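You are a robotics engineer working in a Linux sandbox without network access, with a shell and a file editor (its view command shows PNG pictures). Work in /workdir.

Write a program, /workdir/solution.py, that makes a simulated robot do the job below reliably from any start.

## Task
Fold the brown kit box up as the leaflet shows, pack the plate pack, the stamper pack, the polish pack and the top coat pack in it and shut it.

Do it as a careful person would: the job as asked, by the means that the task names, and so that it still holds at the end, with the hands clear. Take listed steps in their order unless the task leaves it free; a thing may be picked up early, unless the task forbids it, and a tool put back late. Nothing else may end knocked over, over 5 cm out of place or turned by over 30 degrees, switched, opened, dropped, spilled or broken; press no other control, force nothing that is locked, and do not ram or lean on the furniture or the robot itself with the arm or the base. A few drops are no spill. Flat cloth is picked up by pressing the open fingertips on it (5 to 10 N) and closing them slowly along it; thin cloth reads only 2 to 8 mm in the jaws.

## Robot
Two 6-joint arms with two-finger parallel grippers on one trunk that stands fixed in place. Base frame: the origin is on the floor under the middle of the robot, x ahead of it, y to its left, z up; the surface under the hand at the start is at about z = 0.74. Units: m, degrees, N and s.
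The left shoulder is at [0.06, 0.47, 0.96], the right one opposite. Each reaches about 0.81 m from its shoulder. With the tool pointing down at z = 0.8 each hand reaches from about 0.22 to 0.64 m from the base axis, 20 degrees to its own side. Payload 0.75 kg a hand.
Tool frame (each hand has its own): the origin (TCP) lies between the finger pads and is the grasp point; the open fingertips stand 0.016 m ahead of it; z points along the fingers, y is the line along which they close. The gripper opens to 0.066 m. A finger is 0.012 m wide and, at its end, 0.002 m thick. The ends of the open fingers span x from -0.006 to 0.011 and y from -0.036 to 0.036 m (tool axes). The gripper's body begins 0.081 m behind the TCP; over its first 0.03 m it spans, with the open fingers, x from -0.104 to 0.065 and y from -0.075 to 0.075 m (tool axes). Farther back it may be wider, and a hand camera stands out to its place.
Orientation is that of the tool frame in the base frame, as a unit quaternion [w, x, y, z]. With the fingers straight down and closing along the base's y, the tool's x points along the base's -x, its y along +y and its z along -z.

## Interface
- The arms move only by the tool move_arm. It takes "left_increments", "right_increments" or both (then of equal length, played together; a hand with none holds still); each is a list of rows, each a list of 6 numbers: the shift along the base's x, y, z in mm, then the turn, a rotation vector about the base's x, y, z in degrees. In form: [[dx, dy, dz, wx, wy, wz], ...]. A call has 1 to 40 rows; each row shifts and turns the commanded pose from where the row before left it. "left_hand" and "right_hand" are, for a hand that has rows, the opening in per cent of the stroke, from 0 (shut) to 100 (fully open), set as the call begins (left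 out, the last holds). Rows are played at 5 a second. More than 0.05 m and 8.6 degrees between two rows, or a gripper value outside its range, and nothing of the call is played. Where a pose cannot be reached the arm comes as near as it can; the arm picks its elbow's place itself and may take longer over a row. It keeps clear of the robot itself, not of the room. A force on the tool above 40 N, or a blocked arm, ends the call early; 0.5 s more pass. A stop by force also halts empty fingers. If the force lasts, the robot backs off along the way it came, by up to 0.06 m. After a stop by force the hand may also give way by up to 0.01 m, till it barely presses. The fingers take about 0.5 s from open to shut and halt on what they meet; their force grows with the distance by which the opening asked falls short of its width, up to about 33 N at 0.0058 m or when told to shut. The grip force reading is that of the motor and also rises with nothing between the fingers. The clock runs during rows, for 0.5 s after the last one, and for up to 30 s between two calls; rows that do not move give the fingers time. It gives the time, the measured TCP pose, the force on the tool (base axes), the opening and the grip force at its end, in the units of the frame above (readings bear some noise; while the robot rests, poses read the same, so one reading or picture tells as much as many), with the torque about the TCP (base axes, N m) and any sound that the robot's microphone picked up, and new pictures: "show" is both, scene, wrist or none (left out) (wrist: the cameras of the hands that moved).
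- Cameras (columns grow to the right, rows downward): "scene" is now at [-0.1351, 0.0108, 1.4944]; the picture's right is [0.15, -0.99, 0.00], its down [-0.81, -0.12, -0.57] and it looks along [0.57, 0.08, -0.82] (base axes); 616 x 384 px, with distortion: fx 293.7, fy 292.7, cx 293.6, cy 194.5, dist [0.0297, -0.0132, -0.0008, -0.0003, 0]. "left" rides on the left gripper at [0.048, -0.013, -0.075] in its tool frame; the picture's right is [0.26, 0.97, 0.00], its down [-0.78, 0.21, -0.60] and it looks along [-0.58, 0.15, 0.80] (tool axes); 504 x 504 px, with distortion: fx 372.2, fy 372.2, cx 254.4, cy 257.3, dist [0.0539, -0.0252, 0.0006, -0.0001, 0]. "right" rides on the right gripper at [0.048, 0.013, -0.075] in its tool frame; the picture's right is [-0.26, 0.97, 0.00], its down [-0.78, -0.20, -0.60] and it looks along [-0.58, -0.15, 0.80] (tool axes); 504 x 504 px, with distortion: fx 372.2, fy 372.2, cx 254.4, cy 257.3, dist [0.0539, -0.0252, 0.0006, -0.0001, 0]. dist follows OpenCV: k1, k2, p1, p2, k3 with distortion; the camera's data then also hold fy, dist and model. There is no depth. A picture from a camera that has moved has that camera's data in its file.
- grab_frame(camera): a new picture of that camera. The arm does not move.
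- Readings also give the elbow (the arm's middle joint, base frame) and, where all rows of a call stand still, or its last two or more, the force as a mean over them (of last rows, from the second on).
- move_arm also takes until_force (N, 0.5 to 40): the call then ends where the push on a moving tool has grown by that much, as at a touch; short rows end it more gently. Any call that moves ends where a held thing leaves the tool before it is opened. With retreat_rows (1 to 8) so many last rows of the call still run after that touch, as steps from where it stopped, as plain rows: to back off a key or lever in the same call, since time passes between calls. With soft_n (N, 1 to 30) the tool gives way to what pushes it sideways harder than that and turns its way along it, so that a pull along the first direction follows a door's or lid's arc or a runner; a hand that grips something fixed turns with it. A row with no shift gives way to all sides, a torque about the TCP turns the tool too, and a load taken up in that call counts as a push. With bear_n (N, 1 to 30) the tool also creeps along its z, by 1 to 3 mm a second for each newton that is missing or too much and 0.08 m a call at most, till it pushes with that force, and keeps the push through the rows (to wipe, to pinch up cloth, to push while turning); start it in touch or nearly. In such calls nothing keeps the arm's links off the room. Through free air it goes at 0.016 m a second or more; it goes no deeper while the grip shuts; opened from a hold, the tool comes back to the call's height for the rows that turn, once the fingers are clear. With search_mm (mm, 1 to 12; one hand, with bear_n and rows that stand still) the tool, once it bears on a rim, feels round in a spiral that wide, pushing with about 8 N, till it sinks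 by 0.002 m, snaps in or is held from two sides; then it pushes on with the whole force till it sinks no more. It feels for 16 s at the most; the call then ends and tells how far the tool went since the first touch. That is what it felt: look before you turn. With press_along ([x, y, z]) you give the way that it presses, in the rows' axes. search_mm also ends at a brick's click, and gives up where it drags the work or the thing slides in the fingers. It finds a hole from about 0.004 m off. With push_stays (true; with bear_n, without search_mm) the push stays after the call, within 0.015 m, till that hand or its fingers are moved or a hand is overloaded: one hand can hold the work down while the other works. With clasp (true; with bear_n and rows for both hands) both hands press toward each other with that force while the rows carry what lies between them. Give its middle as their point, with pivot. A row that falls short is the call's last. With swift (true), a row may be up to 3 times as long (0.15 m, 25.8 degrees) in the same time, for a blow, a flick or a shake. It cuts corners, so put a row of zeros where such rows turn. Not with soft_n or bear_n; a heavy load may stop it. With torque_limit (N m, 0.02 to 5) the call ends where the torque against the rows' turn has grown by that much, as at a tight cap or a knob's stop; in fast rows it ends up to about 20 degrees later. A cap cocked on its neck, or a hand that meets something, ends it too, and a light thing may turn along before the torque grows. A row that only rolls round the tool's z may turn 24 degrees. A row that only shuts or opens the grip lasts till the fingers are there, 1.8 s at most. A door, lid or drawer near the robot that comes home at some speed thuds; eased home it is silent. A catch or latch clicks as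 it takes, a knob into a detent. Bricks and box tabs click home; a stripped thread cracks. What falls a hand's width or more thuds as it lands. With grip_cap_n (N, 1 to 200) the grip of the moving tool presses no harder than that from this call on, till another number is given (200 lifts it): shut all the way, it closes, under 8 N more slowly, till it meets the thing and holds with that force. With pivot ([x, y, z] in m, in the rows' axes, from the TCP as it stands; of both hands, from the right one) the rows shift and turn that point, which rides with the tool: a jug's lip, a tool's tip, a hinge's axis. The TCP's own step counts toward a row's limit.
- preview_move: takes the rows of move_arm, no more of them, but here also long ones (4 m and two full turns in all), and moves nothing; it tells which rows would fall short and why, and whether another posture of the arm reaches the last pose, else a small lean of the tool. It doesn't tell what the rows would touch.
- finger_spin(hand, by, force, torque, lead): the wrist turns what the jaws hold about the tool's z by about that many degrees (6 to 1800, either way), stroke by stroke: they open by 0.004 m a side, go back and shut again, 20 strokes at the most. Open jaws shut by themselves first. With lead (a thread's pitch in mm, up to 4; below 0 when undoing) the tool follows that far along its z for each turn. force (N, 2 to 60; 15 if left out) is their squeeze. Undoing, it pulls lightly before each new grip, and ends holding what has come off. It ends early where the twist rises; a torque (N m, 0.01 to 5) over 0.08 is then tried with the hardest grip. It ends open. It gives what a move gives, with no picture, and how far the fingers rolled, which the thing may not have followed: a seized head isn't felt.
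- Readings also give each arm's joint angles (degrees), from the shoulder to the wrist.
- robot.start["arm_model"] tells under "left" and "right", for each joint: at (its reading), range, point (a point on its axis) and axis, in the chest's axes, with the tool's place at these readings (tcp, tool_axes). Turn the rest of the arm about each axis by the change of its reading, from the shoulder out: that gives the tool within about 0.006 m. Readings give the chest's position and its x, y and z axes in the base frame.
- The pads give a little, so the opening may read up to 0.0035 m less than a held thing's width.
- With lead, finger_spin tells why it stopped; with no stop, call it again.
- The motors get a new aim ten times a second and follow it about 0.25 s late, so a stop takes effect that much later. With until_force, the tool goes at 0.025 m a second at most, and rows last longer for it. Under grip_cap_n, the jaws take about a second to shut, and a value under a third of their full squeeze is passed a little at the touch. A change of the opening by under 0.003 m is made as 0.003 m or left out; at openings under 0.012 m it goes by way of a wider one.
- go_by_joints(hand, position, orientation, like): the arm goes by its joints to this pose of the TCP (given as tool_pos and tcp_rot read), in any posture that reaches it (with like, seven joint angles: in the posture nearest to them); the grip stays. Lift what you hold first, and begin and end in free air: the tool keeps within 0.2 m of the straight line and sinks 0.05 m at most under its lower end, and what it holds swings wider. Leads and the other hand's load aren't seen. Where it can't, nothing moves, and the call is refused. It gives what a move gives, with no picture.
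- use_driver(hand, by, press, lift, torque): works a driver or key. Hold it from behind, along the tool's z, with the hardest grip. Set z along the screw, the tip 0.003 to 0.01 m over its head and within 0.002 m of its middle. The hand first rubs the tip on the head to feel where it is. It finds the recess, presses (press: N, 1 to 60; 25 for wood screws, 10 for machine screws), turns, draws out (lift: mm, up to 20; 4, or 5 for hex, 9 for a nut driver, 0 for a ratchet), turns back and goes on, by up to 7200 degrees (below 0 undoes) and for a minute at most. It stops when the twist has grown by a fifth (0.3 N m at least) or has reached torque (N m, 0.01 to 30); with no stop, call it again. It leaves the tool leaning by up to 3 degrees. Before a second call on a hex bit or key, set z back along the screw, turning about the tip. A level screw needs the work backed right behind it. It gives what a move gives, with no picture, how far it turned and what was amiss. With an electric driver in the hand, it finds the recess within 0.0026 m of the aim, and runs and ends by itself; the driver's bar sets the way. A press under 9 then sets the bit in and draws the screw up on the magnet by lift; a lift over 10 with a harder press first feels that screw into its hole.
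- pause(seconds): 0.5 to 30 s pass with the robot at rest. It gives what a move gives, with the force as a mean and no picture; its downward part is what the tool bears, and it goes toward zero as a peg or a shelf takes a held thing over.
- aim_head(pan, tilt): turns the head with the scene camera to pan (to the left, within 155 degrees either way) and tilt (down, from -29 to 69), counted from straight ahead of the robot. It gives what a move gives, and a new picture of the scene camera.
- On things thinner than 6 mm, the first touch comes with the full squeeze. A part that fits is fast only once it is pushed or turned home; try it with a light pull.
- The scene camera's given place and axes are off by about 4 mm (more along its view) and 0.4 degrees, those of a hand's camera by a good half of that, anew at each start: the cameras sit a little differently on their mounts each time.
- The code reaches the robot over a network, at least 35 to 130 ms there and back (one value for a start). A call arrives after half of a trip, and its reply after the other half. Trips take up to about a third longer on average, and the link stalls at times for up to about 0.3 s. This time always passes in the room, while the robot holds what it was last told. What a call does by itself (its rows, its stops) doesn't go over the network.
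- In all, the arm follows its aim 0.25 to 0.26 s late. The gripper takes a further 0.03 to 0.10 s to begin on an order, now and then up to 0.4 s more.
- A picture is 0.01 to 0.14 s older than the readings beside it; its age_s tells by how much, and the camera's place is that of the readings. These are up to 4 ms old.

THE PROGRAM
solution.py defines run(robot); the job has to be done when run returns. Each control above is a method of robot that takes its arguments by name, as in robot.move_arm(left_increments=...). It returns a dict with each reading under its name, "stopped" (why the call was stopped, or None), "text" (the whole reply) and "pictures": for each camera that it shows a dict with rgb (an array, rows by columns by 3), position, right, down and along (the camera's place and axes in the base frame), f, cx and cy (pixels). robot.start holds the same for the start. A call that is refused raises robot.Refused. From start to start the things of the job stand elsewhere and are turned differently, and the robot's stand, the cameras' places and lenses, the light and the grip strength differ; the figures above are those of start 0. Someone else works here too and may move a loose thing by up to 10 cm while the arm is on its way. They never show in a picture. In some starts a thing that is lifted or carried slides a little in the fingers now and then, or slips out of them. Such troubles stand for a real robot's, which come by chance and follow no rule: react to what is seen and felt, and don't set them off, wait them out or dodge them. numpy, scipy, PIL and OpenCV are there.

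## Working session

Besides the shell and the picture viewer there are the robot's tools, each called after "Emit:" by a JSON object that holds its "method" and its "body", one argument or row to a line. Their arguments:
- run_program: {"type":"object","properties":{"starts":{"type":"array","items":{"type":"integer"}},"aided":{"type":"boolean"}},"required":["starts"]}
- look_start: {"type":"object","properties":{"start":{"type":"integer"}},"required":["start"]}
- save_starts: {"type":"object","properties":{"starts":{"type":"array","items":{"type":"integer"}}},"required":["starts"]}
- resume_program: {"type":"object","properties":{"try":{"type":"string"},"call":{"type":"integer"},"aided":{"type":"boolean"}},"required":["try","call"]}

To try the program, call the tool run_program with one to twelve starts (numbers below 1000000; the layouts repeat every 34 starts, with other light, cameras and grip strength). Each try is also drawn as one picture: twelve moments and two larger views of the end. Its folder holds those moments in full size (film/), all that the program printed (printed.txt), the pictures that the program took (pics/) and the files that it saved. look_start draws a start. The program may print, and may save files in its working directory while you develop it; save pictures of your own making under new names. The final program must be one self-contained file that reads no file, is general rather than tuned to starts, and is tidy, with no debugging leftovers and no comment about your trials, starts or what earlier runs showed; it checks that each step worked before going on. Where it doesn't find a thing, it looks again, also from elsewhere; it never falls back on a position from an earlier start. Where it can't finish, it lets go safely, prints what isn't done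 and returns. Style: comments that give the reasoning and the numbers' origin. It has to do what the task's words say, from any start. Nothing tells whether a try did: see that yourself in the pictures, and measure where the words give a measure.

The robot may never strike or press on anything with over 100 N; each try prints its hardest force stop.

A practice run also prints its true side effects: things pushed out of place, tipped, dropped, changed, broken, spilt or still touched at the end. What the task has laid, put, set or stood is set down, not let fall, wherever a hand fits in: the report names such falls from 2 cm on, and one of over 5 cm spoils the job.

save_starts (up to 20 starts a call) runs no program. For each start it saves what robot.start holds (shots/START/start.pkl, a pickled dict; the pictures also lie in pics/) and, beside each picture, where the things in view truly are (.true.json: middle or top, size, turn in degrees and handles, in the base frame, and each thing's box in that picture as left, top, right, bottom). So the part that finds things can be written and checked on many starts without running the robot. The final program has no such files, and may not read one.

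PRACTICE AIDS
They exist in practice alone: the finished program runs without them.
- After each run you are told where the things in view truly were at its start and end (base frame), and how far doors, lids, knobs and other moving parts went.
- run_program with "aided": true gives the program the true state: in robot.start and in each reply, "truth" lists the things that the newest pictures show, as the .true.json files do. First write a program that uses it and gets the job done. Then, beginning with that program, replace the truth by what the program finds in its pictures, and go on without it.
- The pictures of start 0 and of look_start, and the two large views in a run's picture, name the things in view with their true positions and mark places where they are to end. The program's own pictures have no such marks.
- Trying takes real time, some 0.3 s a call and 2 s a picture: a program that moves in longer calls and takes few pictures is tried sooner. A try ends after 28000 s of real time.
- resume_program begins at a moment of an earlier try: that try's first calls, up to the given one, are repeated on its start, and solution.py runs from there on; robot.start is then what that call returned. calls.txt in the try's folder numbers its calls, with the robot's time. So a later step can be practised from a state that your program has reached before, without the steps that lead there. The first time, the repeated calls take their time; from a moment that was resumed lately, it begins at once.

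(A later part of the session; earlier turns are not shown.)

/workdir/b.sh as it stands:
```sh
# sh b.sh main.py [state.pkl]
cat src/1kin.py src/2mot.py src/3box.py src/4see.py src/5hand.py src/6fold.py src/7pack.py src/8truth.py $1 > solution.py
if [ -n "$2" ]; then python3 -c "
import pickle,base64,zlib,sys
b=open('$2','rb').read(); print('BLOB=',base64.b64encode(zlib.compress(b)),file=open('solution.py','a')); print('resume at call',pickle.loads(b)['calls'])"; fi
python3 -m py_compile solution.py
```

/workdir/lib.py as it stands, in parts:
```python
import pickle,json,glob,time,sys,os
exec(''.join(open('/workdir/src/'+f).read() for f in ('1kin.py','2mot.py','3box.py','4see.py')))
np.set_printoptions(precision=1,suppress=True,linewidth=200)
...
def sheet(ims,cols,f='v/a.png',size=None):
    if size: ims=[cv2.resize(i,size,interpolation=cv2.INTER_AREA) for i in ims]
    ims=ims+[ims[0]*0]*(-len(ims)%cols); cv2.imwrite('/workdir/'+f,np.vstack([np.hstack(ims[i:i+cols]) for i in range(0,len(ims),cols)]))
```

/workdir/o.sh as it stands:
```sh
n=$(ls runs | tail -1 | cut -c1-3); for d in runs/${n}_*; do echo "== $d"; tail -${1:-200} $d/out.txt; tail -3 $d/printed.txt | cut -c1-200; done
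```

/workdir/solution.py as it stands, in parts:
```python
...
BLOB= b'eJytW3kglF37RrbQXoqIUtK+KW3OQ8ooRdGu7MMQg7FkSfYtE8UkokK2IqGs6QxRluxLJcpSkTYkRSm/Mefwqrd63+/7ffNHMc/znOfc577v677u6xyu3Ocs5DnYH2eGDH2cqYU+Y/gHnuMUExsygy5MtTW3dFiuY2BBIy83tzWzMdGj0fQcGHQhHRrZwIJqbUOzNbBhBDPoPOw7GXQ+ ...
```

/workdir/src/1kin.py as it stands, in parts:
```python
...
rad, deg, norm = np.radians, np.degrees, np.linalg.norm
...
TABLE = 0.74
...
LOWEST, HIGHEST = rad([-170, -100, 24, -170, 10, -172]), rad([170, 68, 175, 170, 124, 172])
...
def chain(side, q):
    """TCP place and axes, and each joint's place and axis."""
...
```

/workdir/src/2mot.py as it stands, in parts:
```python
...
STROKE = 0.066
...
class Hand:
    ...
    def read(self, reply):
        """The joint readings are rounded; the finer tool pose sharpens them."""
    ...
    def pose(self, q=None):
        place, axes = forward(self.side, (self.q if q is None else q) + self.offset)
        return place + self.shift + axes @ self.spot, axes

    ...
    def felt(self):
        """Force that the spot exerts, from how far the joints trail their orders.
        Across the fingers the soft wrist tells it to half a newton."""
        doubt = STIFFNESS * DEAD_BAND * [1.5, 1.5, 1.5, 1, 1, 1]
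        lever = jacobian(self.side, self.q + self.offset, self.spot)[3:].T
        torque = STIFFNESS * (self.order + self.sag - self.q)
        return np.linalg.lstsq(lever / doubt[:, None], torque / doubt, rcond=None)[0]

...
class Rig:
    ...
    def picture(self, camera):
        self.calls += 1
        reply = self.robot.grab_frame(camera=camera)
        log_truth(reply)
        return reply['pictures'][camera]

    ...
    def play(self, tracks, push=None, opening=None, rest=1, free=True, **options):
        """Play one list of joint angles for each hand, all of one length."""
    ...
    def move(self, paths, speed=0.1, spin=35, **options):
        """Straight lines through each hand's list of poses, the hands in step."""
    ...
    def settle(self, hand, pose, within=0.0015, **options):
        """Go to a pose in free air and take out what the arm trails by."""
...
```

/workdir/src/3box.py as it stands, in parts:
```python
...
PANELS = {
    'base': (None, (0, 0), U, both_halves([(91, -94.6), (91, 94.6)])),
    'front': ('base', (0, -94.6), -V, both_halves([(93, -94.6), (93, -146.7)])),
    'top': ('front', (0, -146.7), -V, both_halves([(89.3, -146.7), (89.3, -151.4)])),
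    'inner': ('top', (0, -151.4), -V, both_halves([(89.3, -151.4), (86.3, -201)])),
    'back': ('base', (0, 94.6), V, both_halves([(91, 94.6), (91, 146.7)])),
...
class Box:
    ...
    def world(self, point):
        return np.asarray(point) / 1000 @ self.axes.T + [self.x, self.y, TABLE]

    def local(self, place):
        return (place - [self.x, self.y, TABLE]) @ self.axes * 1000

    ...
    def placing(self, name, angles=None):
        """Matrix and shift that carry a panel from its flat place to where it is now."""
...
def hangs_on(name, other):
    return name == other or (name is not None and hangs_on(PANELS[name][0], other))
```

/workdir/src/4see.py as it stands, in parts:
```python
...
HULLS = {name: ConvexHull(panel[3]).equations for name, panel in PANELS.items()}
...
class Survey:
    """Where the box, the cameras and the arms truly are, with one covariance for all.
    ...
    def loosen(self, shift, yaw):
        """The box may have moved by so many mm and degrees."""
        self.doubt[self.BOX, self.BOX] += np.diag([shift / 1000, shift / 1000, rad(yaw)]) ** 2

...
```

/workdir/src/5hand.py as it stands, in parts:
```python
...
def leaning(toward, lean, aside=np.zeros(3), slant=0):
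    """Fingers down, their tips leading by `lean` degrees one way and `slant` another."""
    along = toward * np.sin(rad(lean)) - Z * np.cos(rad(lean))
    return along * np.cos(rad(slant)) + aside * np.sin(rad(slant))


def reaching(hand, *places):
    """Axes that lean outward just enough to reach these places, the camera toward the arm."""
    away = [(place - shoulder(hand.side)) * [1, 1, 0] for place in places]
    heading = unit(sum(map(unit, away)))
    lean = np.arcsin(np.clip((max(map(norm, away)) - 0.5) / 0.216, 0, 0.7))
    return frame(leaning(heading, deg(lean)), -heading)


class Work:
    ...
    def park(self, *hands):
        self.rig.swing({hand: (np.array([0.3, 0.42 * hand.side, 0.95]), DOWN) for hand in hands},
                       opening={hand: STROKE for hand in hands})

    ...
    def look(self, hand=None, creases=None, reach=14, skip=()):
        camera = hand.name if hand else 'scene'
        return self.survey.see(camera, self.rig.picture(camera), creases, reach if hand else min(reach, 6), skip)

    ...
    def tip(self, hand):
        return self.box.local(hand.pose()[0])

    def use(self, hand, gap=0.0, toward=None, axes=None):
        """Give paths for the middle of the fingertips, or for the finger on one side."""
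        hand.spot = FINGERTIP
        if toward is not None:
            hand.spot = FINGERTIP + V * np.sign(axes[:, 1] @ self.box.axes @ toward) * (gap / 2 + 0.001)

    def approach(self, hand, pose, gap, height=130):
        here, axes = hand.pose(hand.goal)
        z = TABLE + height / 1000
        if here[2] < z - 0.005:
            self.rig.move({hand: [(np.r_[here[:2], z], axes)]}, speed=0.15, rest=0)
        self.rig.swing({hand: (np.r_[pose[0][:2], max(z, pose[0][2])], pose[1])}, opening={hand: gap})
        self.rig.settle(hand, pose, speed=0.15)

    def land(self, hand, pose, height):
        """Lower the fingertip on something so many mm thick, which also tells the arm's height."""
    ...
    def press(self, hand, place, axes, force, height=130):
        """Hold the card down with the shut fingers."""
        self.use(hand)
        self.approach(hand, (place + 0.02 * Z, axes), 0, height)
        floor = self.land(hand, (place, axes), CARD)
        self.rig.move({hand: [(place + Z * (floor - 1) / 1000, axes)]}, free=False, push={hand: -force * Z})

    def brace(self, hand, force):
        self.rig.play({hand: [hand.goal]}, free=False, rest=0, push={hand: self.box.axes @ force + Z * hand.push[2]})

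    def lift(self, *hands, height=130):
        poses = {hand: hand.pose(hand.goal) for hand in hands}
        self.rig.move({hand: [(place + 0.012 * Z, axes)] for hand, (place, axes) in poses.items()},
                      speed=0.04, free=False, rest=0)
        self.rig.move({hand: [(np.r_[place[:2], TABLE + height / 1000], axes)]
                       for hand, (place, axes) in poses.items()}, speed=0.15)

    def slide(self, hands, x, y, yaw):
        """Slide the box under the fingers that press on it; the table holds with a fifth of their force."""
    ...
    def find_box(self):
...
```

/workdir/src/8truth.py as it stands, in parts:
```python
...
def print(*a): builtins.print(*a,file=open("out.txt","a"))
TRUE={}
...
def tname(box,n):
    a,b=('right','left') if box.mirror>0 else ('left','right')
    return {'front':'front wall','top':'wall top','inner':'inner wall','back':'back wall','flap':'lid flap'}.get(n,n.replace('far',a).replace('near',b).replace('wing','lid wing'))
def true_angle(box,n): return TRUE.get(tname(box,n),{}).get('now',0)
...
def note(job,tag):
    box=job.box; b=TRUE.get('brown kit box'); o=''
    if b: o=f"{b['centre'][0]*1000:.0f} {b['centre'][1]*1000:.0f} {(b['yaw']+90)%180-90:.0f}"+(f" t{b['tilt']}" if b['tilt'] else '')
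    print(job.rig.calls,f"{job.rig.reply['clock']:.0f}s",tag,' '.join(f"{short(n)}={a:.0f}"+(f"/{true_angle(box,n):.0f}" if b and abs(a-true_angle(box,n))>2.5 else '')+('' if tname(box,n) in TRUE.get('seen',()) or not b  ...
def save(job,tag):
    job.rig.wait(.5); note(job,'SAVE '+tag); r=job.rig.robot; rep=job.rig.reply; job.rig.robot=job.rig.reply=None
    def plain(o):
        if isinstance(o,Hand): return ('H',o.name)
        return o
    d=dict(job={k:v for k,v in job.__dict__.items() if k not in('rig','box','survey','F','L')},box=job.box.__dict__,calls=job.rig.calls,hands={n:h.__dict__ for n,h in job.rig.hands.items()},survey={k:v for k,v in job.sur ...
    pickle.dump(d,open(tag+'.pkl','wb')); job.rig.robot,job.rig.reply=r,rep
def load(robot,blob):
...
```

```bash
cd /workdir; cat > src/9d.py <<'E'
def trial(job, hand, holder, name, edge, inward, aside, slant, camera_side, variants):
    box, rig = job.box, job.rig
    edge = np.r_[edge, 0.0]
    def at(depth, z, lean):
        along = leaning(inward, lean, aside, slant)
        x = np.cross(inward * np.cos(rad(lean)) + Z * np.sin(rad(lean)), along)
        return box.pose(edge + inward * depth + Z * z, along, x * np.sign(x @ camera_side))
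    def steered(force): return hand.push + 0.8 * (box.axes @ inward * force - hand.felt()) * [1, 1, 0]
    def st():
        t=job.tip(hand)-edge; f=hand.felt()@box.axes
        return f' |{t@inward:.1f} z{t[2]:.1f} f{f@inward:.1f},{f@aside:.1f}'
    def ang(): rig.picture('scene'); return f' A{true_angle(box,name)}' + ('' if tname(box,name) in TRUE['seen'] else '?')
    def meet(lean, over, force):
        rig.settle(hand, at(-6, 8, lean), within=0.002)
        hand.sag[3:] += (hand.q-hand.goal)[3:]
        floor = job.land(hand, at(-6, 0, lean), 0); o=''
        rig.move({hand: [at(-6, floor - 1, lean), at(-1, floor - 1, lean)]}, speed=0.03, free=False, push={hand: box.axes @ inward * over}); o+=st()
        for _ in range(3):
            if norm(steered(force) - hand.push) < 0.3: break
            rig.play({hand: [hand.goal]}, free=False, rest=0, push={hand: steered(force)})
        return floor,o+st()
    job.use(hand, STROKE, -inward, at(0, 0, 8)[1])
    for l1,over,f1 in variants:
        job.approach(hand, at(-8, 50, l1), STROKE, height=50); job.survey.loosen(3,1.5); job.look(hand,reach=20)
        job.brace(holder, -f1*inward)
        floor,o = meet(l1, over, f1); o=f'{name} {l1},{over},{f1}'+o+' UP'
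        for z in range(1, 22):
            rig.move({hand: [at(-1, floor + z, l1)]}, free=False, rest=0, push={hand: steered(f1)})
            h=job.tip(hand)[2]-floor
            if h>.4 and z%2: o+=st()
            if h > 7: break
        print(o,st(),ang())
        rig.move({hand: [at(-14, floor + z, l1)]}, speed=.15, free=False)
        rig.move({hand: [at(-10, 25, l1),at(8,25,l1),at(8,-2,l1),at(8,25,l1)]}, speed=.1, free=False)
    job.brace(holder, 0*inward); job.lift(hand); note(job,'')
def run(robot):
    job=load(robot,BLOB); rig=job.rig; F,L=job.F,job.L; box=job.box
    var=[(8,4,2),(8,6,2),(8,4,1.3),(8,4,3),(5,4,2),(12,4,2),(16,4,2),(8,8,2)]
    p=box.world((-30,75,0)); job.press(L,p,reaching(L,p),28); job.find_box(); job.slide((L,),.435,box.y,box.yaw)
    trial(job,F,L,'near side',(-143.2,-65),U,V,10,-V,var)
E
sh b.sh src/9d.py runs/023_start15/dragged.pkl
```

```text
resume at call 36
```

Emit:
{"method": "resume_program", "body": {
  "try": "runs/023_start15",
  "call": 36,
  "aided": true
}}

```text
start 15: the program crashed; ended at 72 s after 8 calls; force stops 1, the hardest at 40 N; side effects: kit box is still touched; picture: runs/030_start15/film.png
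truly, at the start (base frame, m): brown kit box middle [0.408, 0.076, 0.741], turned 167.0 degrees; plate pack middle [0.306, -0.399, 0.749], turned 59.0 degrees; brown kit box inside top [0.408, 0.075, 0.742], turned 167.0 degrees; stamper pack middle [0.585, -0.385, 0.753], turned 132.0 degrees; polish pack middle [0.364, 0.331, 0.753], turned -15.0 degrees; top coat pack middle [0.498, 0.377, 0.753], turned 152.0 degrees; brown kit box right side middle [0.294, 0.102, 0.741], turned to 0.0 degrees (shut 90.0, open 0.0); brown kit box right front ear middle [0.322, 0.221, 0.741], turned to -0.0 degrees (shut 90.0, open 0.0); brown kit box front wall middle [0.436, 0.194, 0.741], turned to -0.0 degrees (shut 90.0, open 0.0); brown kit box wall top middle [0.442, 0.222, 0.741], turned to -0.0 degrees (shut 90.0, open 0.0); brown kit box right back ear middle [0.268, -0.015, 0.741], turned to 0.0 degrees (shut 90.0, open 0.0); brown kit box inner wall middle [0.448, 0.249, 0.741], turned to -0.0 degrees (shut 90.0, open 0.0); brown kit box right lid wing middle [0.249, -0.135, 0.741], turned to 0.0 degrees (shut 90.0, open 0.0); brown kit box back wall middle [0.381, -0.041, 0.741], turned to -0.0 degrees (shut 90.0, open 0.0); brown kit box lid middle [0.355, -0.155, 0.741], turned to 0.0 degrees (shut 90.0, open 0.0); brown kit box left side middle [0.523, 0.05, 0.741], turned to 0.0 degrees (shut 90.0, open 0.0)
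truly, at the end (base frame, m): brown kit box middle [0.408, 0.095, 0.741], turned 177.0 degrees; plate pack middle [0.306, -0.399, 0.749], turned 59.0 degrees; brown kit box inside top [0.408, 0.094, 0.742], turned 177.0 degrees; stamper pack middle [0.585, -0.385, 0.753], turned 132.0 degrees; polish pack middle [0.364, 0.331, 0.753], turned -15.0 degrees; top coat pack middle [0.498, 0.377, 0.753], turned 152.0 degrees; brown kit box back wall middle [0.402, -0.026, 0.741], turned to 0.0 degrees (shut 90.0, open 0.0); brown kit box right back ear middle [0.286, -0.02, 0.741], turned to 0.1 degrees (shut 90.0, open 0.0); brown kit box right side middle [0.291, 0.1, 0.741], turned to 0.1 degrees (shut 90.0, open 0.0); brown kit box left back ear middle [0.519, -0.03, 0.741], turned to 0.1 degrees (shut 90.0, open 0.0); brown kit box lid middle [0.397, -0.143, 0.741], turned to -0.0 degrees (shut 90.0, open 0.0); brown kit box left side middle [0.525, 0.09, 0.741], turned to 0.1 degrees (shut 90.0, open 0.0); brown kit box right lid wing middle [0.289, -0.142, 0.741], turned to 0.1 degrees (shut 90.0, open 0.0); brown kit box front wall middle [0.413, 0.215, 0.741], turned to 0.1 degrees (shut 90.0, open 0.0); brown kit box right front ear middle [0.297, 0.221, 0.741], turned to 0.2 degrees (shut 90.0, open 0.0); brown kit box wall top middle [0.415, 0.244, 0.741], turned to 0.1 degrees (shut 90.0, open 0.0)
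truly, parts that move: brown kit box right side turns from 90 (shut) to 0 (open) degrees: 0 at the start, 0 to 0.1 on the way, 0.1 at the end; brown kit box right front ear turns from 90 (shut) to 0 (open) degrees: -0 at the start, -0 to 0.2 on the way, 0.2 at the end; brown kit box front wall turns from 90 (shut) to 0 (open) degrees: -0 at the start, -0 to 0.1 on the way, 0.1 at the end; brown kit box wall top turns from 90 (shut) to 0 (open) degrees: -0 at the start, -0 to 0.2 on the way, 0.1 at the end; brown kit box right back ear turns from 90 (shut) to 0 (open) degrees: 0 at the start, 0 to 0.1 on the way, 0.1 at the end; brown kit box inner wall turns from 90 (shut) to 0 (open) degrees: -0 at the start, -0 to -0 on the way, -0 at the end; brown kit box right lid wing turns from 90 (shut) to 0 (open) degrees: 0 at the start, 0 to 0.1 on the way, 0.1 at the end; brown kit box back wall turns from 90 (shut) to 0 (open) degrees: -0 at the start, -0 to -0 on the way, 0 at the end
Traceback (most recent call last):
  File "solution.py", line 927, in run
    p=box.world((-30,75,0)); job.press(L,p,reaching(L,p),28); job.find_box(); job.slide((L,),.435,box.y,box.yaw)
                                                                              ~~~~~~~~~^^^^^^^^^^^^^^^^^^^^^^^^^
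  File "solution.py", line 756, in slide
    self.rig.move(paths, speed=0.06, free=False, push=push, rest=2)
    ~~~~~~~~~~~~~^^^^^^^^^^^^^^^^^^^^^^^^^^^^^^^^^^^^^^^^^^^^^^^^^^
  File "solution.py", line 246, in move
    self.play(tracks, **options)
    ~~~~~~~~~^^^^^^^^^^^^^^^^^^^
  File "solution.py", line 227, in play
    raise Stuck('the arm fell short: %s' % (reply['stopped'] or 'out of reach'))
<run_path>.Stuck: the arm fell short: stopped in row 5 (right hand): the force on the tool passed its limit at 40 N (the readings are from after the stop); the commanded pose is now the measured one
```

```bash
cd /workdir; sh o.sh
```

```text
== runs/030_start15
    landed right 3.8
43 70s found 0.75  | 416 101 -2.8 / 404 95 -3
  File "solution.py", line 227, in play
    raise Stuck('the arm fell short: %s' % (reply['stopped'] or 'out of reach'))
<run_path>.Stuck: the arm fell short: stopped in row 5 (right hand): the force on the tool passed its limit at 40 N (the readings are from after the stop); the commanded pose is now the measured one
```

```bash
cd /workdir; sed -i 's/job.press(L,p,reaching(L,p),28); job.find_box(); job.slide((L,),.435,box.y,box.yaw)/job.press(L,p,reaching(L,p),12); job.slide((L,),.435,box.y,box.yaw); rig.play({L:[L.goal]},free=False,push={L:-24*Z}); save(job,"held")/' src/9d.py; sh b.sh src/9d.py runs/023_start15/dragged.pkl
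```

```text
resume at call 36
```

Emit:
{"method": "resume_program", "body": {
  "try": "runs/023_start15",
  "call": 36,
  "aided": true
}}

```text
start 15: the program ran to its end; ended at 226 s after 168 calls; force stops 0; side effects: kit box is still touched; picture: runs/031_start15/film.png
truly, at the start (base frame, m): brown kit box middle [0.408, 0.076, 0.741], turned 167.0 degrees; plate pack middle [0.306, -0.399, 0.749], turned 59.0 degrees; brown kit box inside top [0.408, 0.075, 0.742], turned 167.0 degrees; stamper pack middle [0.585, -0.385, 0.753], turned 132.0 degrees; polish pack middle [0.364, 0.331, 0.753], turned -15.0 degrees; top coat pack middle [0.498, 0.377, 0.753], turned 152.0 degrees; brown kit box right side middle [0.294, 0.102, 0.741], turned to 0.0 degrees (shut 90.0, open 0.0); brown kit box right front ear middle [0.322, 0.221, 0.741], turned to -0.0 degrees (shut 90.0, open 0.0); brown kit box front wall middle [0.436, 0.194, 0.741], turned to -0.0 degrees (shut 90.0, open 0.0); brown kit box wall top middle [0.442, 0.222, 0.741], turned to -0.0 degrees (shut 90.0, open 0.0); brown kit box right back ear middle [0.268, -0.015, 0.741], turned to 0.0 degrees (shut 90.0, open 0.0); brown kit box inner wall middle [0.448, 0.249, 0.741], turned to -0.0 degrees (shut 90.0, open 0.0); brown kit box right lid wing middle [0.249, -0.135, 0.741], turned to 0.0 degrees (shut 90.0, open 0.0); brown kit box back wall middle [0.381, -0.041, 0.741], turned to -0.0 degrees (shut 90.0, open 0.0); brown kit box lid middle [0.355, -0.155, 0.741], turned to 0.0 degrees (shut 90.0, open 0.0); brown kit box left side middle [0.523, 0.05, 0.741], turned to 0.0 degrees (shut 90.0, open 0.0)
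truly, at the end (base frame, m): brown kit box middle [0.438, 0.084, 0.741], turned 165.0 degrees; plate pack middle [0.306, -0.399, 0.749], turned 59.0 degrees; brown kit box inside top [0.437, 0.082, 0.742], turned 165.0 degrees; stamper pack middle [0.585, -0.385, 0.753], turned 132.0 degrees; polish pack middle [0.364, 0.331, 0.753], turned -15.0 degrees; top coat pack middle [0.498, 0.377, 0.753], turned 152.0 degrees; brown kit box back wall middle [0.407, -0.033, 0.741], turned to 0.0 degrees (shut 90.0, open 0.0); brown kit box right back ear middle [0.294, -0.003, 0.741], turned to 0.1 degrees (shut 90.0, open 0.0); brown kit box right side middle [0.324, 0.114, 0.741], turned to 0.0 degrees (shut 90.0, open 0.0); brown kit box left back ear middle [0.52, -0.062, 0.741], turned to 0.0 degrees (shut 90.0, open 0.0); brown kit box right front ear middle [0.356, 0.231, 0.741], turned to 0.0 degrees (shut 90.0, open 0.0); brown kit box lid middle [0.377, -0.146, 0.741], turned to -0.0 degrees (shut 90.0, open 0.0); brown kit box left side middle [0.551, 0.053, 0.741], turned to 0.0 degrees (shut 90.0, open 0.0); brown kit box right lid wing middle [0.271, -0.122, 0.741], turned to 0.1 degrees (shut 90.0, open 0.0); brown kit box front wall middle [0.468, 0.2, 0.741], turned to 0.1 degrees (shut 90.0, open 0.0); brown kit box wall top middle [0.476, 0.228, 0.741], turned to 0.1 degrees (shut 90.0, open 0.0)
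truly, parts that move: brown kit box right side turns from 90 (shut) to 0 (open) degrees: 0 at the start, 0 to 4.7 on the way, 0 at the end; brown kit box right front ear turns from 90 (shut) to 0 (open) degrees: -0 at the start, -0 to 0.1 on the way, 0 at the end; brown kit box front wall turns from 90 (shut) to 0 (open) degrees: -0 at the start, -0 to 0.1 on the way, 0.1 at the end; brown kit box wall top turns from 90 (shut) to 0 (open) degrees: -0 at the start, -0 to 0.2 on the way, 0.1 at the end; brown kit box right back ear turns from 90 (shut) to 0 (open) degrees: 0 at the start, 0 to 0.1 on the way, 0.1 at the end; brown kit box inner wall turns from 90 (shut) to 0 (open) degrees: -0 at the start, -0 to -0 on the way, -0 at the end; brown kit box right lid wing turns from 90 (shut) to 0 (open) degrees: 0 at the start, 0 to 0.1 on the way, 0.1 at the end; brown kit box back wall turns from 90 (shut) to 0 (open) degrees: -0 at the start, -0 to 0.1 on the way, 0 at the end
```

```bash
cd /workdir; sh o.sh
```

```text
== runs/031_start15
    landed right 3.8
45 72s found 0.75  | 430 105 -2.7 / 418 98 -3
47 75s SAVE held  | 430 105 -2.7 / 418 98 -3
near side 8,4,2 |1.4 z0.9 f2.6,-0.8 |1.9 z0.7 f2.6,0.6 UP |2.4 z1.7 f2.1,-0.2 |2.9 z2.6 f1.7,-0.5 |10.0 z7.8 f0.3,-0.2  |10.0 z7.8 f0.3,-0.2  A1.0
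near side 8,6,2 |3.8 z0.6 f4.5,0.0 |3.9 z0.7 f2.9,1.0 UP |4.4 z2.6 f2.0,-0.1 |4.7 z5.1 f2.0,0.0 |8.2 z8.4 f1.8,1.0  |8.2 z8.4 f1.8,1.0  A0.8
near side 8,4,1.3 |0.9 z0.8 f0.8,-3.2 |1.3 z0.9 f1.4,0.0 UP |14.2 z11.0 f-1.5,-1.9  |14.2 z11.0 f-1.5,-1.9  A0.5
near side 8,4,3 |1.5 z1.0 f3.5,0.0 |1.7 z0.9 f3.2,0.2 UP |1.8 z1.2 f2.9,-0.7 |2.7 z1.7 f2.6,-0.4 |3.7 z4.2 f2.5,-0.2  |14.7 z10.8 f-0.7,-1.7  A1.0
near side 5,4,2 |1.1 z0.8 f2.7,-1.2 |1.5 z0.9 f2.3,0.3 UP |1.9 z1.2 f1.9,-0.5 |1.9 z2.5 f1.8,-0.5 |6.6 z8.7 f1.0,-0.0  |6.6 z8.7 f1.0,-0.0  A1.1
near side 12,4,2 |9.8 z2.7 f3.3,1.7 |18.2 z3.1 f1.2,0.6 UP |21.4 z5.4 f0.5,-0.6 |26.2 z8.2 f2.5,0.5  |26.2 z8.2 f2.5,0.5  A0.0
near side 16,4,2 |2.1 z0.9 f-0.5,0.2 |4.8 z1.0 f2.2,0.1 UP |7.3 z2.8 f-0.1,-1.1  |21.9 z11.9 f-6.2,-3.0  A0.3
near side 8,8,2 |10.4 z0.9 f1.9,-1.8 |12.6 z1.5 f1.8,-0.3 UP |18.9 z6.2 f1.2,-0.5  |25.9 z10.2 f-1.4,-1.5  A0.0
204 226s   | 441 92 -10.5 / 438 84 -15
```

```bash
cd /workdir; cat > src/9d.py <<'E'
def trial(job, hand, holder, name, edge, inward, aside, slant, camera_side, variants):
    box, rig = job.box, job.rig
    edge = np.r_[edge, 0.0]
    def at(depth, z, lean):
        along = leaning(inward, lean, aside, slant)
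        x = np.cross(inward * np.cos(rad(lean)) + Z * np.sin(rad(lean)), along)
        return box.pose(edge + inward * depth + Z * z, along, x * np.sign(x @ camera_side))
    def steered(force): return hand.push + 0.8 * (box.axes @ inward * force - hand.felt()) * [1, 1, 0]
    def st():
        t=job.tip(hand)-edge; f=hand.felt()@box.axes
        return f' |{t@inward:.1f} z{t[2]:.1f} f{f@inward:.1f},{f@aside:.1f}'
    def ang(): rig.picture(hand.name); return f' A{true_angle(box,name)}' + ('' if tname(box,name) in TRUE['seen'] else '?')
    def meet(lean, over, force):
        rig.settle(hand, at(-6, 8, lean), within=0.002)
        hand.sag[3:] += (hand.q-hand.goal)[3:]
        floor = job.land(hand, at(-6, 0, lean), 0); o=''
        rig.move({hand: [at(-6, floor - 1, lean), at(-1, floor - 1, lean)]}, speed=0.03, free=False, push={hand: box.axes @ inward * over})
        for _ in range(3):
            if norm(steered(force) - hand.push) < 0.3: break
            rig.play({hand: [hand.goal]}, free=False, rest=0, push={hand: steered(force)})
        return floor,o+st()
    job.use(hand, STROKE, -inward, at(0, 0, 8)[1])
    for l1,over,f1,l2,f2 in variants:
        job.approach(hand, at(-8, 50, l1), STROKE, height=50); job.survey.loosen(3,1.5); job.look(hand,reach=20)
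        job.brace(holder, -f1*inward)
        floor,o = meet(l1, over, f1); o=f'{name} {l1},{over},{f1},{l2},{f2}'+o
        for z in range(1, 16):
            rig.move({hand: [at(-1, floor + z, l1)]}, free=False, rest=0, push={hand: steered(f1)})
            if job.tip(hand)[2]-floor > 1.8: break
        o+=f' {z}'+st()
        rig.move({hand: [at(-7, floor + z, l1)]}, free=False); o+=ang()
        floor,p = meet(l2, over, f2); o+=p
        rig.move({hand: [at(z * z / 104 - 1, floor + z, l2 + z * 0.3) for z in (6, 13)]}, speed=0.03, free=False, push={hand: hand.push})
        print(o,st(),ang())
        rig.move({hand: [at(-14, floor + 13, l2)]}, speed=.15, free=False)
        rig.move({hand: [at(-10, 25, l1),at(8,25,l1),at(8,-2,l1),at(8,25,l1)]}, speed=.1, free=False)
    job.brace(holder, 0*inward); job.lift(hand); rig.picture('scene'); note(job,'')
def run(robot):
    job=load(robot,BLOB); rig=job.rig; F,L=job.F,job.L; box=job.box
    var=[(8,3.5,2,15,2.5),(8,3.5,2,20,2.5),(5,3.5,2,15,2.5),(5,3.5,2.5,20,3),(8,3.5,2.5,12,2.5),(8,3.5,2,15,2.5)]
    p=box.world((50,35,0)); job.press(L,p,reaching(L,p,p+[.02,0,0]),12); job.slide((L,),.435,.07,box.yaw); rig.play({L:[L.goal]},free=False,push={L:-22*Z}); save(job,"held")
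    trial(job,F,L,'near side',(-143.2,-10),U,V,10,-V,var)
    job.lift(L); job.park(F)
    p=box.world((-50,35,0)); job.press(L,p,reaching(L,p,p+[.02,0,0]),12); job.slide((L,),.38,.08,box.yaw); rig.play({L:[L.goal]},free=False,push={L:-22*Z})
    trial(job,F,L,'far side',(143.2,-10),-U,V,25,-V,var)
E
sh b.sh src/9d.py runs/023_start15/dragged.pkl
```

```text
resume at call 36
```

Emit:
{"method": "resume_program", "body": {
  "try": "runs/023_start15",
  "call": 36,
  "aided": true
}}

```text
start 15: the program crashed; ended at 67 s after 4 calls; force stops 0; side effects: none; picture: runs/032_start15/film.png
truly, at the start (base frame, m): brown kit box middle [0.408, 0.076, 0.741], turned 167.0 degrees; plate pack middle [0.306, -0.399, 0.749], turned 59.0 degrees; brown kit box inside top [0.408, 0.075, 0.742], turned 167.0 degrees; stamper pack middle [0.585, -0.385, 0.753], turned 132.0 degrees; polish pack middle [0.364, 0.331, 0.753], turned -15.0 degrees; top coat pack middle [0.498, 0.377, 0.753], turned 152.0 degrees; brown kit box right side middle [0.294, 0.102, 0.741], turned to 0.0 degrees (shut 90.0, open 0.0); brown kit box right front ear middle [0.322, 0.221, 0.741], turned to -0.0 degrees (shut 90.0, open 0.0); brown kit box front wall middle [0.436, 0.194, 0.741], turned to -0.0 degrees (shut 90.0, open 0.0); brown kit box wall top middle [0.442, 0.222, 0.741], turned to -0.0 degrees (shut 90.0, open 0.0); brown kit box right back ear middle [0.268, -0.015, 0.741], turned to 0.0 degrees (shut 90.0, open 0.0); brown kit box inner wall middle [0.448, 0.249, 0.741], turned to -0.0 degrees (shut 90.0, open 0.0); brown kit box right lid wing middle [0.249, -0.135, 0.741], turned to 0.0 degrees (shut 90.0, open 0.0); brown kit box back wall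 middle [0.381, -0.041, 0.741], turned to -0.0 degrees (shut 90.0, open 0.0); brown kit box lid middle [0.355, -0.155, 0.741], turned to 0.0 degrees (shut 90.0, open 0.0); brown kit box left side middle [0.523, 0.05, 0.741], turned to 0.0 degrees (shut 90.0, open 0.0)
truly, at the end (base frame, m): brown kit box middle [0.404, 0.096, 0.741], turned 177.0 degrees; plate pack middle [0.306, -0.399, 0.749], turned 59.0 degrees; brown kit box inside top [0.404, 0.094, 0.742], turned 177.0 degrees; stamper pack middle [0.585, -0.385, 0.753], turned 132.0 degrees; polish pack middle [0.364, 0.331, 0.753], turned -15.0 degrees; top coat pack middle [0.498, 0.377, 0.753], turned 152.0 degrees; brown kit box left side middle [0.521, 0.09, 0.741], turned to 0.0 degrees (shut 90.0, open 0.0); brown kit box back wall middle [0.399, -0.025, 0.741], turned to -0.0 degrees (shut 90.0, open 0.0); brown kit box right side middle [0.287, 0.101, 0.741], turned to 0.0 degrees (shut 90.0, open 0.0); brown kit box front wall middle [0.41, 0.216, 0.741], turned to -0.0 degrees (shut 90.0, open 0.0); brown kit box left front ear middle [0.527, 0.211, 0.741], turned to 0.0 degrees (shut 90.0, open 0.0); brown kit box right back ear middle [0.282, -0.019, 0.741], turned to 0.0 degrees (shut 90.0, open 0.0); brown kit box wall top middle [0.412, 0.245, 0.741], turned to 0.2 degrees (shut 90.0, open 0.0); brown kit box lid middle [0.393, -0.142, 0.741], turned to 0.0 degrees (shut 90.0, open 0.0); brown kit box inner wall middle [0.413, 0.272, 0.741], turned to -0.0 degrees (shut 90.0, open 0.0); brown kit box right front ear middle [0.294, 0.223, 0.741], turned to 0.0 degrees (shut 90.0, open 0.0)
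truly, parts that move: brown kit box right side turns from 90 (shut) to 0 (open) degrees: 0 at the start, 0 to 0 on the way, 0 at the end; brown kit box right front ear turns from 90 (shut) to 0 (open) degrees: -0 at the start, -0 to -0 on the way, 0 at the end; brown kit box front wall turns from 90 (shut) to 0 (open) degrees: -0 at the start, -0 to -0 on the way, -0 at the end; brown kit box wall top turns from 90 (shut) to 0 (open) degrees: -0 at the start, -0 to 0.2 on the way, 0.2 at the end; brown kit box right back ear turns from 90 (shut) to 0 (open) degrees: 0 at the start, 0 to 0 on the way, 0 at the end; brown kit box inner wall turns from 90 (shut) to 0 (open) degrees: -0 at the start, -0 to -0 on the way, -0 at the end; brown kit box right lid wing turns from 90 (shut) to 0 (open) degrees: 0 at the start, 0 to 0.1 on the way, 0.1 at the end; brown kit box back wall turns from 90 (shut) to 0 (open) degrees: -0 at the start, -0 to -0 on the way, -0 at the end
Traceback (most recent call last):
  File "solution.py", line 929, in run
    p=box.world((50,35,0)); job.press(L,p,reaching(L,p,p+[.02,0,0]),12); job.slide((L,),.435,.07,box.yaw); rig.play({L:[L.goal]},free=False,push={L:-22*Z}); save(job,"held")
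                            ~~~~~~~~~^^^^^^^^^^^^^^^^^^^^^^^^^^^^^^^^^^
  File "solution.py", line 734, in press
    floor = self.land(hand, (place, axes), CARD)
  File "solution.py", line 721, in land
    self.rig.move({hand: [(np.r_[pose[0][:2], TABLE + (height - depth) / 1000], pose[1])]},
    ~~~~~~~~~~~~~^^^^^^^^^^^^^^^^^^^^^^^^^^^^^^^^^^^^^^^^^^^^^^^^^^^^^^^^^^^^^^^^^^^^^^^^^^
  File "solution.py", line 244, in move
    raise Stuck('the %s hand cannot reach %s' % (hand.name, aim[0].round(3)))
<run_path>.Stuck: the right hand cannot reach [0.5 0.1 0.7]
```

```bash
cd /workdir; sh o.sh
```

```text
== runs/032_start15
  File "solution.py", line 244, in move
    raise Stuck('the %s hand cannot reach %s' % (hand.name, aim[0].round(3)))
<run_path>.Stuck: the right hand cannot reach [0.5 0.1 0.7]tail: cannot open 'runs/032_start15/out.txt' for reading: No such file or directory
```

```bash
cd /workdir; cat > dry.py <<'E'
"""Kinematic dry run: reach and clearances.  from dry import *; job=make(edge,mirror); ...; report()"""
import pickle,sys
from scipy.spatial import cKDTree
exec(''.join(open('/workdir/src/'+f).read() for f in ('1kin.py','2mot.py','3box.py','4see.py','5hand.py','6fold.py','7pack.py')))
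np.set_printoptions(precision=1,suppress=True,linewidth=200)
def note(*a): pass
def save(*a): pass
def log_reply(*a): pass
def true_angle(*a): return 0
def blk(x,y,z,s=12):
    g=np.stack(np.meshgrid(*[np.linspace(a,b,max(2,int((b-a)/s)+1)) for a,b in (x,y,z)]),-1).reshape(-1,3); return g
BODY=np.vstack([blk((-45,25),(-78,78),(-108,-75)),blk((-104,-45),(-40,40),(-140,-80)),blk((40,65),(-28,28),(-95,-60)),blk((-30,30),(-30,30),(-210,-108),20)])
def fingers(g):
    o=[]
    for d in np.arange(0,92,5.):
        k=min(d,66)/66
        for s in(1,-1):
            for x in np.linspace(-2.5-32*k,7.5+17*k,4):
                for y in (g/2+.07*d,g/2+2+.42*min(d,70)): o.append((x,s*y,16-d))
    return np.array(o)
def cloud(h,q,g):
    p,R,pts,_=chain(h.side,q); f=fingers(g*1000)
    arm=np.vstack([np.linspace(pts[0],pts[2],12),np.linspace(pts[2],pts[3],12)])
    return p+f/1000@R.T, p+BODY/1000@R.T, arm
LOG={}; TAG=['']
def low(k,v):
    d=LOG.setdefault(TAG[0],{}); d[k]=min(d.get(k,1e9),v)
def tag(t): TAG[0]=t
def check(job):
    c={h:cloud(h,h.q,h.gap) for h in job.rig.hands.values()}; a,b=c.values()
    A,B=np.vstack(a[:2]),np.vstack(b[:2]); tA,tB=cKDTree(A),cKDTree(B)
    low('hands',1000*min(tA.query(B)[0].min(),tA.query(b[2])[0].min()-.033,tB.query(a[2])[0].min()-.033,cKDTree(a[2]).query(b[2])[0].min()-.066))
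    for h,(f,body,arm) in c.items():
        n='F' if h is job.F else 'L'; P=np.vstack([f,body])
        low('table',1000*(min(body[:,2].min(),arm[:,2].min()-.033)-TABLE))
        d=np.maximum(P[:,0]-.15,P[:,2]-.89); low('deck',1000*d.min())
        s=(np.abs(P[:,1]-.1)<.35)&(P[:,2]<TABLE+.22)
        if s.any(): low('leaflet',1000*(job.edge+.42+.25*(P[s,2]-TABLE)-P[s,0]).min())
        low('J'+n,deg(min((h.q-LOWEST).min(),(HIGHEST-h.q).min())))
        Q=job.box.local(P)
        for name,ang in job.box.angle.items():
            m,sh=job.box.placing(name)
            if abs(m[2,2])>.99 and sh[2]<5 or name in job.moving: continue
            q=(Q-sh)@m; e=np.maximum((q[:,:2]@HULLS[name][:,:2].T+HULLS[name][:,2]).max(1),0); dd=np.hypot(e,q[:,2]).min()
            if dd<12: low(n+':'+name,dd)
class Dry(Job):
    moving=()
    def look(s,*a,**k): return True
    def find_box(s,*a,**k): pass
    def land(s,hand,pose,height,*a,**k): s.rig.move({hand:[(np.r_[pose[0][:2],TABLE+height/1000],pose[1])]}); return height
    def measure(s,name,angles,*a,**k): s.box.angle[name]=s.rest.get(name,s.rest.get(name.split()[-1],0)); return s.box.angle[name]
class DryRig(Rig):
    def play(s,tracks,push=None,opening=None,**k):
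        for h,g in (opening or {}).items(): h.gap=g
        for i in range(len(next(iter(tracks.values())))):
            for h,t in tracks.items():
                if np.abs(t[i]-h.q).max()>rad(25): print('JUMP',TAG[0],h.name,deg(t[i]-h.q))
                h.q=h.goal=h.order=t[i]; h.push=np.array((push or {}).get(h,np.zeros(3)),float)
            check(s.job)
    def wait(s,t): pass
    def picture(s,c): return None
class R0: start=pickle.load(open('/workdir/shots/15/start.pkl','rb'))
def make(edge=.25,mirror=-1,x=.42,y=.1,**angles):
    j=Dry.__new__(Dry); j.rig=DryRig(R0); j.rig.job=j; j.rig.reply=R0.start; j.edge=edge; j.box=Box(x,y*-mirror,0,mirror); j.survey=Survey(j.rig,j.box)
    j.F,j.L=(j.rig.hands[n] for n in (('left','right') if mirror<0 else ('right','left')))
    for h in j.rig.hands.values(): h.sag=h.sag*0; h.felt=(lambda h=h: h.push)
    j.rest={'side':82,'ear':75}; j.box.angle.update({k.replace('_',' '):v for k,v in angles.items()}); j.park(j.F,j.L); LOG.clear(); return j
def report():
    lim={'hands':40,'table':20,'deck':25,'leaflet':40,'JF':4,'JL':4}
    for t,d in LOG.items(): print(t+':',' '.join(f'{k}={v:.0f}' for k,v in d.items() if v<lim.get(k,99)))
    LOG.clear()
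E
python3 - <<'E'
import json,glob,pickle,numpy as np
d=json.load(open('/workdir/shots/15/pics/000_scene.true.json'))
print([t['name'] for t in (d if isinstance(d,list) else d['things'])])
E
cat > t5.py <<'E'
from lib import *
ims=[]
for s in (15,16,3,18,1,0):
    ims.append(cv2.imread(f'shots/{s}/pics/000_scene.png'))
sheet(ims,3)
E
python3 t5.py
```

```text
['brown kit box', 'plate pack', 'brown kit box inside', 'stamper pack', 'polish pack', 'top coat pack', 'brown kit box right side', 'brown kit box right front ear', 'brown kit box front wall', 'brown kit box wall top', 'brown kit box right back ear', 'brown kit box inner wall', 'brown kit box right lid wing', 'brown kit box back wall', 'brown kit box lid', 'brown kit box left side']
```

View /workdir/v/a.png

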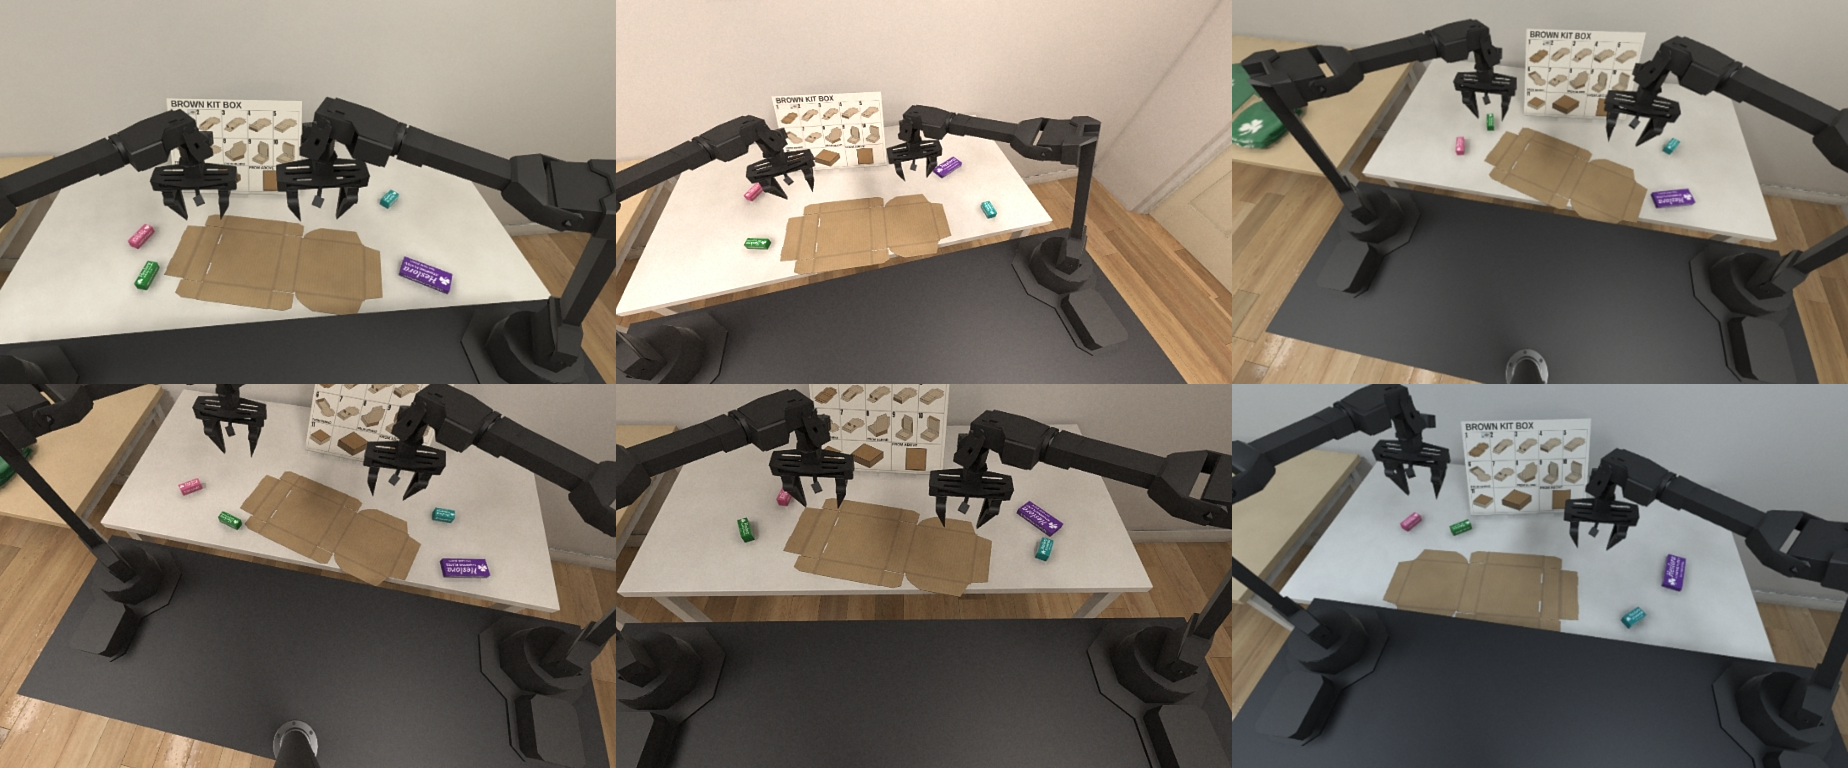

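```bash
cd /workdir; cat > t5.py <<'E'
from dry import *
def side(job,end,v,hold,slant,cam,gap):
    sign=1 if end=='far' else -1; hand,holder=(job.F,job.L) if sign>0 else (job.L,job.F); box,rig=job.box,job.rig
    name=end+' side'; job.moving=[n for n in PANELS if hangs_on(n,name)]
    tag(f'{end} hold'); p=box.world(hold); job.press(holder,p,reaching(holder,p),12)
    edge=np.array([sign*143.2,v,0]); inward=-sign*U; aside=sign*V
    def at(depth, z, lean):
        along = leaning(inward, lean, aside, slant)
        x = np.cross(inward * np.cos(rad(lean)) + Z * np.sin(rad(lean)), along)
        return box.pose(edge + inward * depth + Z * z, along, x * np.sign(x @ cam))
    tag(f'{end} pry'); job.use(hand, STROKE, -inward, at(0, 0, 8)[1]); job.approach(hand, at(-8, 50, 8), STROKE)
    rig.move({hand:[at(-6,0,8),at(-6,0,15),at(2,18,21)]}); print(deg(hand.q))
    def arc(angle):
        c, s = np.cos(rad(angle)), np.sin(rad(angle))
        return at(52.2 - 36 * c - 2 * s, 36 * s - 2 * c, np.interp(angle, [60, 120], [20, 12]))
    tag(f'{end} arc'); rig.move({hand: [arc(angle) for angle in np.linspace(25, 158, 8)]})
    rig.move({hand: [arc(angle) for angle in np.linspace(158, 60, 6)]}); job.lift(hand); job.measure(name,0); job.moving=[]; job.lift(holder); job.park(hand,holder)
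for y in (.10,.06):
  for cam in (V,-V):
    print('---',y,cam)
    try:
        j=make(.19,-1,.415,y); side(j,'near',15,(70,-30,0),22,cam,0); report()
    except Stuck as e: print(e); report()
    try:
        j=make(.19,-1,.37,y,near_side=82); side(j,'far',-15,(-40,35,0),25,cam,0); report()
    except Stuck as e: print(e); report()
E
python3 t5.py
```

```text
--- 0.1 [0. 1. 0.]
[ 70.   46.2  77.6 -21.8  29.7  -7.7]
near hold: 
near pry: hands=37
near arc: hands=2
[ 28.1  56.2  58.6  33.2  74.  111. ]
far hold: L:near back ear=3 L:near side=3
far pry: L:near side=3 L:near back ear=3
far arc: hands=7 L:near side=2 L:near back ear=2
--- 0.1 [-0. -1. -0.]
the right hand cannot reach [0.3 0.1 0.8]
near hold: 
near pry: 
[ 28.5  56.6  57.3  33.1  74.5 -68.3]
far hold: L:near back ear=3 L:near side=3
far pry: hands=39 L:near side=3 L:near back ear=3
far arc: hands=2 L:near side=2 L:near back ear=2
--- 0.06 [0. 1. 0.]
[ 68.3  40.3  89.6 -25.2  23.6  -5. ]
near hold: 
near pry: hands=31
near arc: hands=3
[ 31.7  61.3  48.1  33.   76.7 116.8]
far hold: L:near side=5 L:near back ear=6
far pry: hands=31 L:near side=5 L:near back ear=6
far arc: hands=4 L:near side=5 L:near back ear=6
--- 0.06 [-0. -1. -0.]
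the right hand cannot reach [0.3 0.  0.8]
near hold: 
near pry: 
[ 32.   62.   46.3  32.9  77.5 -62.3]
far hold: L:near side=5 L:near back ear=6
far pry: hands=23 L:near side=5 L:near back ear=6
far arc: hands=1 L:near side=5 L:near back ear=6
```

```bash
cd /workdir; python3 - <<'E'
s=open('t5.py').read()
s=s.replace("np.interp(angle, [60, 120], [20, 12])","np.interp(angle, [25, 158], [21, 35])")
s=s[:s.index('for y in (.10')]+'''
for edge,xf,xn in ((.19,.37,.43),(.32,.40,.49)):
 for y in (.10,.07):
  for cam in (V,-V):
    print('---',edge,y,cam)
    try:
        j=make(edge,-1,xf,y); side(j,'far',-15,(-110,15,0),25,cam,0); report()
    except Stuck as e: print(e); report()
    if cam[1]<0: continue
    try:
        j=make(edge,-1,xn,y,far_side=82); side(j,'near',15,(55,-30,0),25,cam,0); report()
    except Stuck as e: print(e); report()
'''
open('t5.py','w').write(s)
s=open('dry.py').read()
s=s.replace("for t,d in LOG.items(): print(t+':',' '.join(f'{k}={v:.0f}' for k,v in d.items() if v<lim.get(k,99)))","print(' | '.join(t+': '+o for t,d in LOG.items() if (o:=' '.join(f'{k}={v:.0f}' for k,v in d.items() if v<lim.get(k,99)))))")
open('dry.py','w').write(s)
E
python3 t5.py
```

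```text
--- 0.19 0.1 [0. 1. 0.]
[ 28.1  56.2  58.6  33.2  74.  111. ]
far hold: deck=12 | far pry: deck=12 | far arc: deck=12
[ 67.8  46.   78.9 -19.4  25.1 -11.4]
near pry: hands=24 | near arc: hands=1
--- 0.19 0.1 [-0. -1. -0.]
[ 28.5  56.6  57.3  33.1  74.5 -68.3]
far hold: deck=12 | far pry: deck=12 | far arc: deck=12
--- 0.19 0.07 [0. 1. 0.]
[ 30.8  59.9  51.1  33.1  75.9 115.2]
far hold: deck=17 | far pry: deck=17 | far arc: deck=17
[ 66.4  41.7  87.7 -21.6  20.4  -9.9]
near pry: hands=24 | near arc: hands=1
--- 0.19 0.07 [-0. -1. -0.]
[ 31.1  60.5  49.4  33.   76.6 -63.9]
far hold: deck=17 | far pry: deck=17 | far arc: deck=17
--- 0.32 0.1 [0. 1. 0.]
[ 26.7  63.4  43.9  32.   81.  114. ]

[ 61.8  50.6  69.6 -10.5  28.4 -25.1]
near pry: hands=19 | near arc: hands=1
--- 0.32 0.1 [-0. -1. -0.]
[ 27.1  64.1  42.   32.   81.8 -65.1]
far pry: JF=4
--- 0.32 0.07 [0. 1. 0.]
the left hand cannot reach [0.5 0.1 0.8]

[ 60.2  45.9  79.1 -10.4  23.4 -26.2]
near pry: hands=21 | near arc: hands=2
--- 0.32 0.07 [-0. -1. -0.]
the left hand cannot reach [0.5 0.1 0.8]
```

```bash
cd /workdir; python3 - <<'E'
s=open('t5.py').read()
s=s.replace("print(deg(hand.q))","").replace("job.press(holder,p,reaching(holder,p),12)","job.press(holder,p,reaching(holder,p) if gap==0 else box.pose(hold,leaning(V,gap),-V)[1],12)")
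s=s[:s.index('for edge,xf')]+'''
for edge,xf,xn in ((.19,.37,.43),(.32,.40,.49)):
  for v,hold,gap in ((15,(60,-30,0),25),(30,(60,-50,0),25),(30,(60,-50,0),0),(15,(60,-45,0),30)):
    print('---',edge,v,hold,gap,end=' ')
    try:
        j=make(edge,-1,xn,.1,far_side=82); side(j,'near',v,hold,25,V,gap); report()
    except Stuck as e: print(e); report()
'''
open('t5.py','w').write(s)
E
python3 t5.py
```

```text
--- 0.19 15 (60, -30, 0) 25 near hold: F:far side=8 F:far front ear=10 | near pry: F:far side=8 F:far front ear=10 | near arc: hands=35 F:far side=8 F:far front ear=10
--- 0.19 30 (60, -50, 0) 25 near hold: F:far side=11 F:far front ear=8 | near pry: F:far side=11 F:far front ear=8 | near arc: F:far side=11 F:far front ear=8
--- 0.19 30 (60, -50, 0) 0 near hold: F:far side=9 | near pry: F:far side=9 | near arc: hands=25 F:far side=9
--- 0.19 15 (60, -45, 0) 30 near hold: F:far side=10 F:far front ear=7 | near pry: F:far side=10 F:far front ear=7 | near arc: F:far side=10 F:far front ear=7
--- 0.32 15 (60, -30, 0) 25 near hold: F:far side=8 F:far front ear=10 | near pry: F:far side=8 F:far front ear=10 | near arc: hands=35 F:far side=8 F:far front ear=10
--- 0.32 30 (60, -50, 0) 25 near hold: F:far side=11 F:far front ear=8 | near pry: F:far side=11 F:far front ear=8 | near arc: F:far side=11 F:far front ear=8
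--- 0.32 30 (60, -50, 0) 0 near arc: hands=24
--- 0.32 15 (60, -45, 0) 30 near hold: F:far side=10 F:far front ear=7 | near pry: F:far side=10 F:far front ear=7 | near arc: F:far side=10 F:far front ear=7
```

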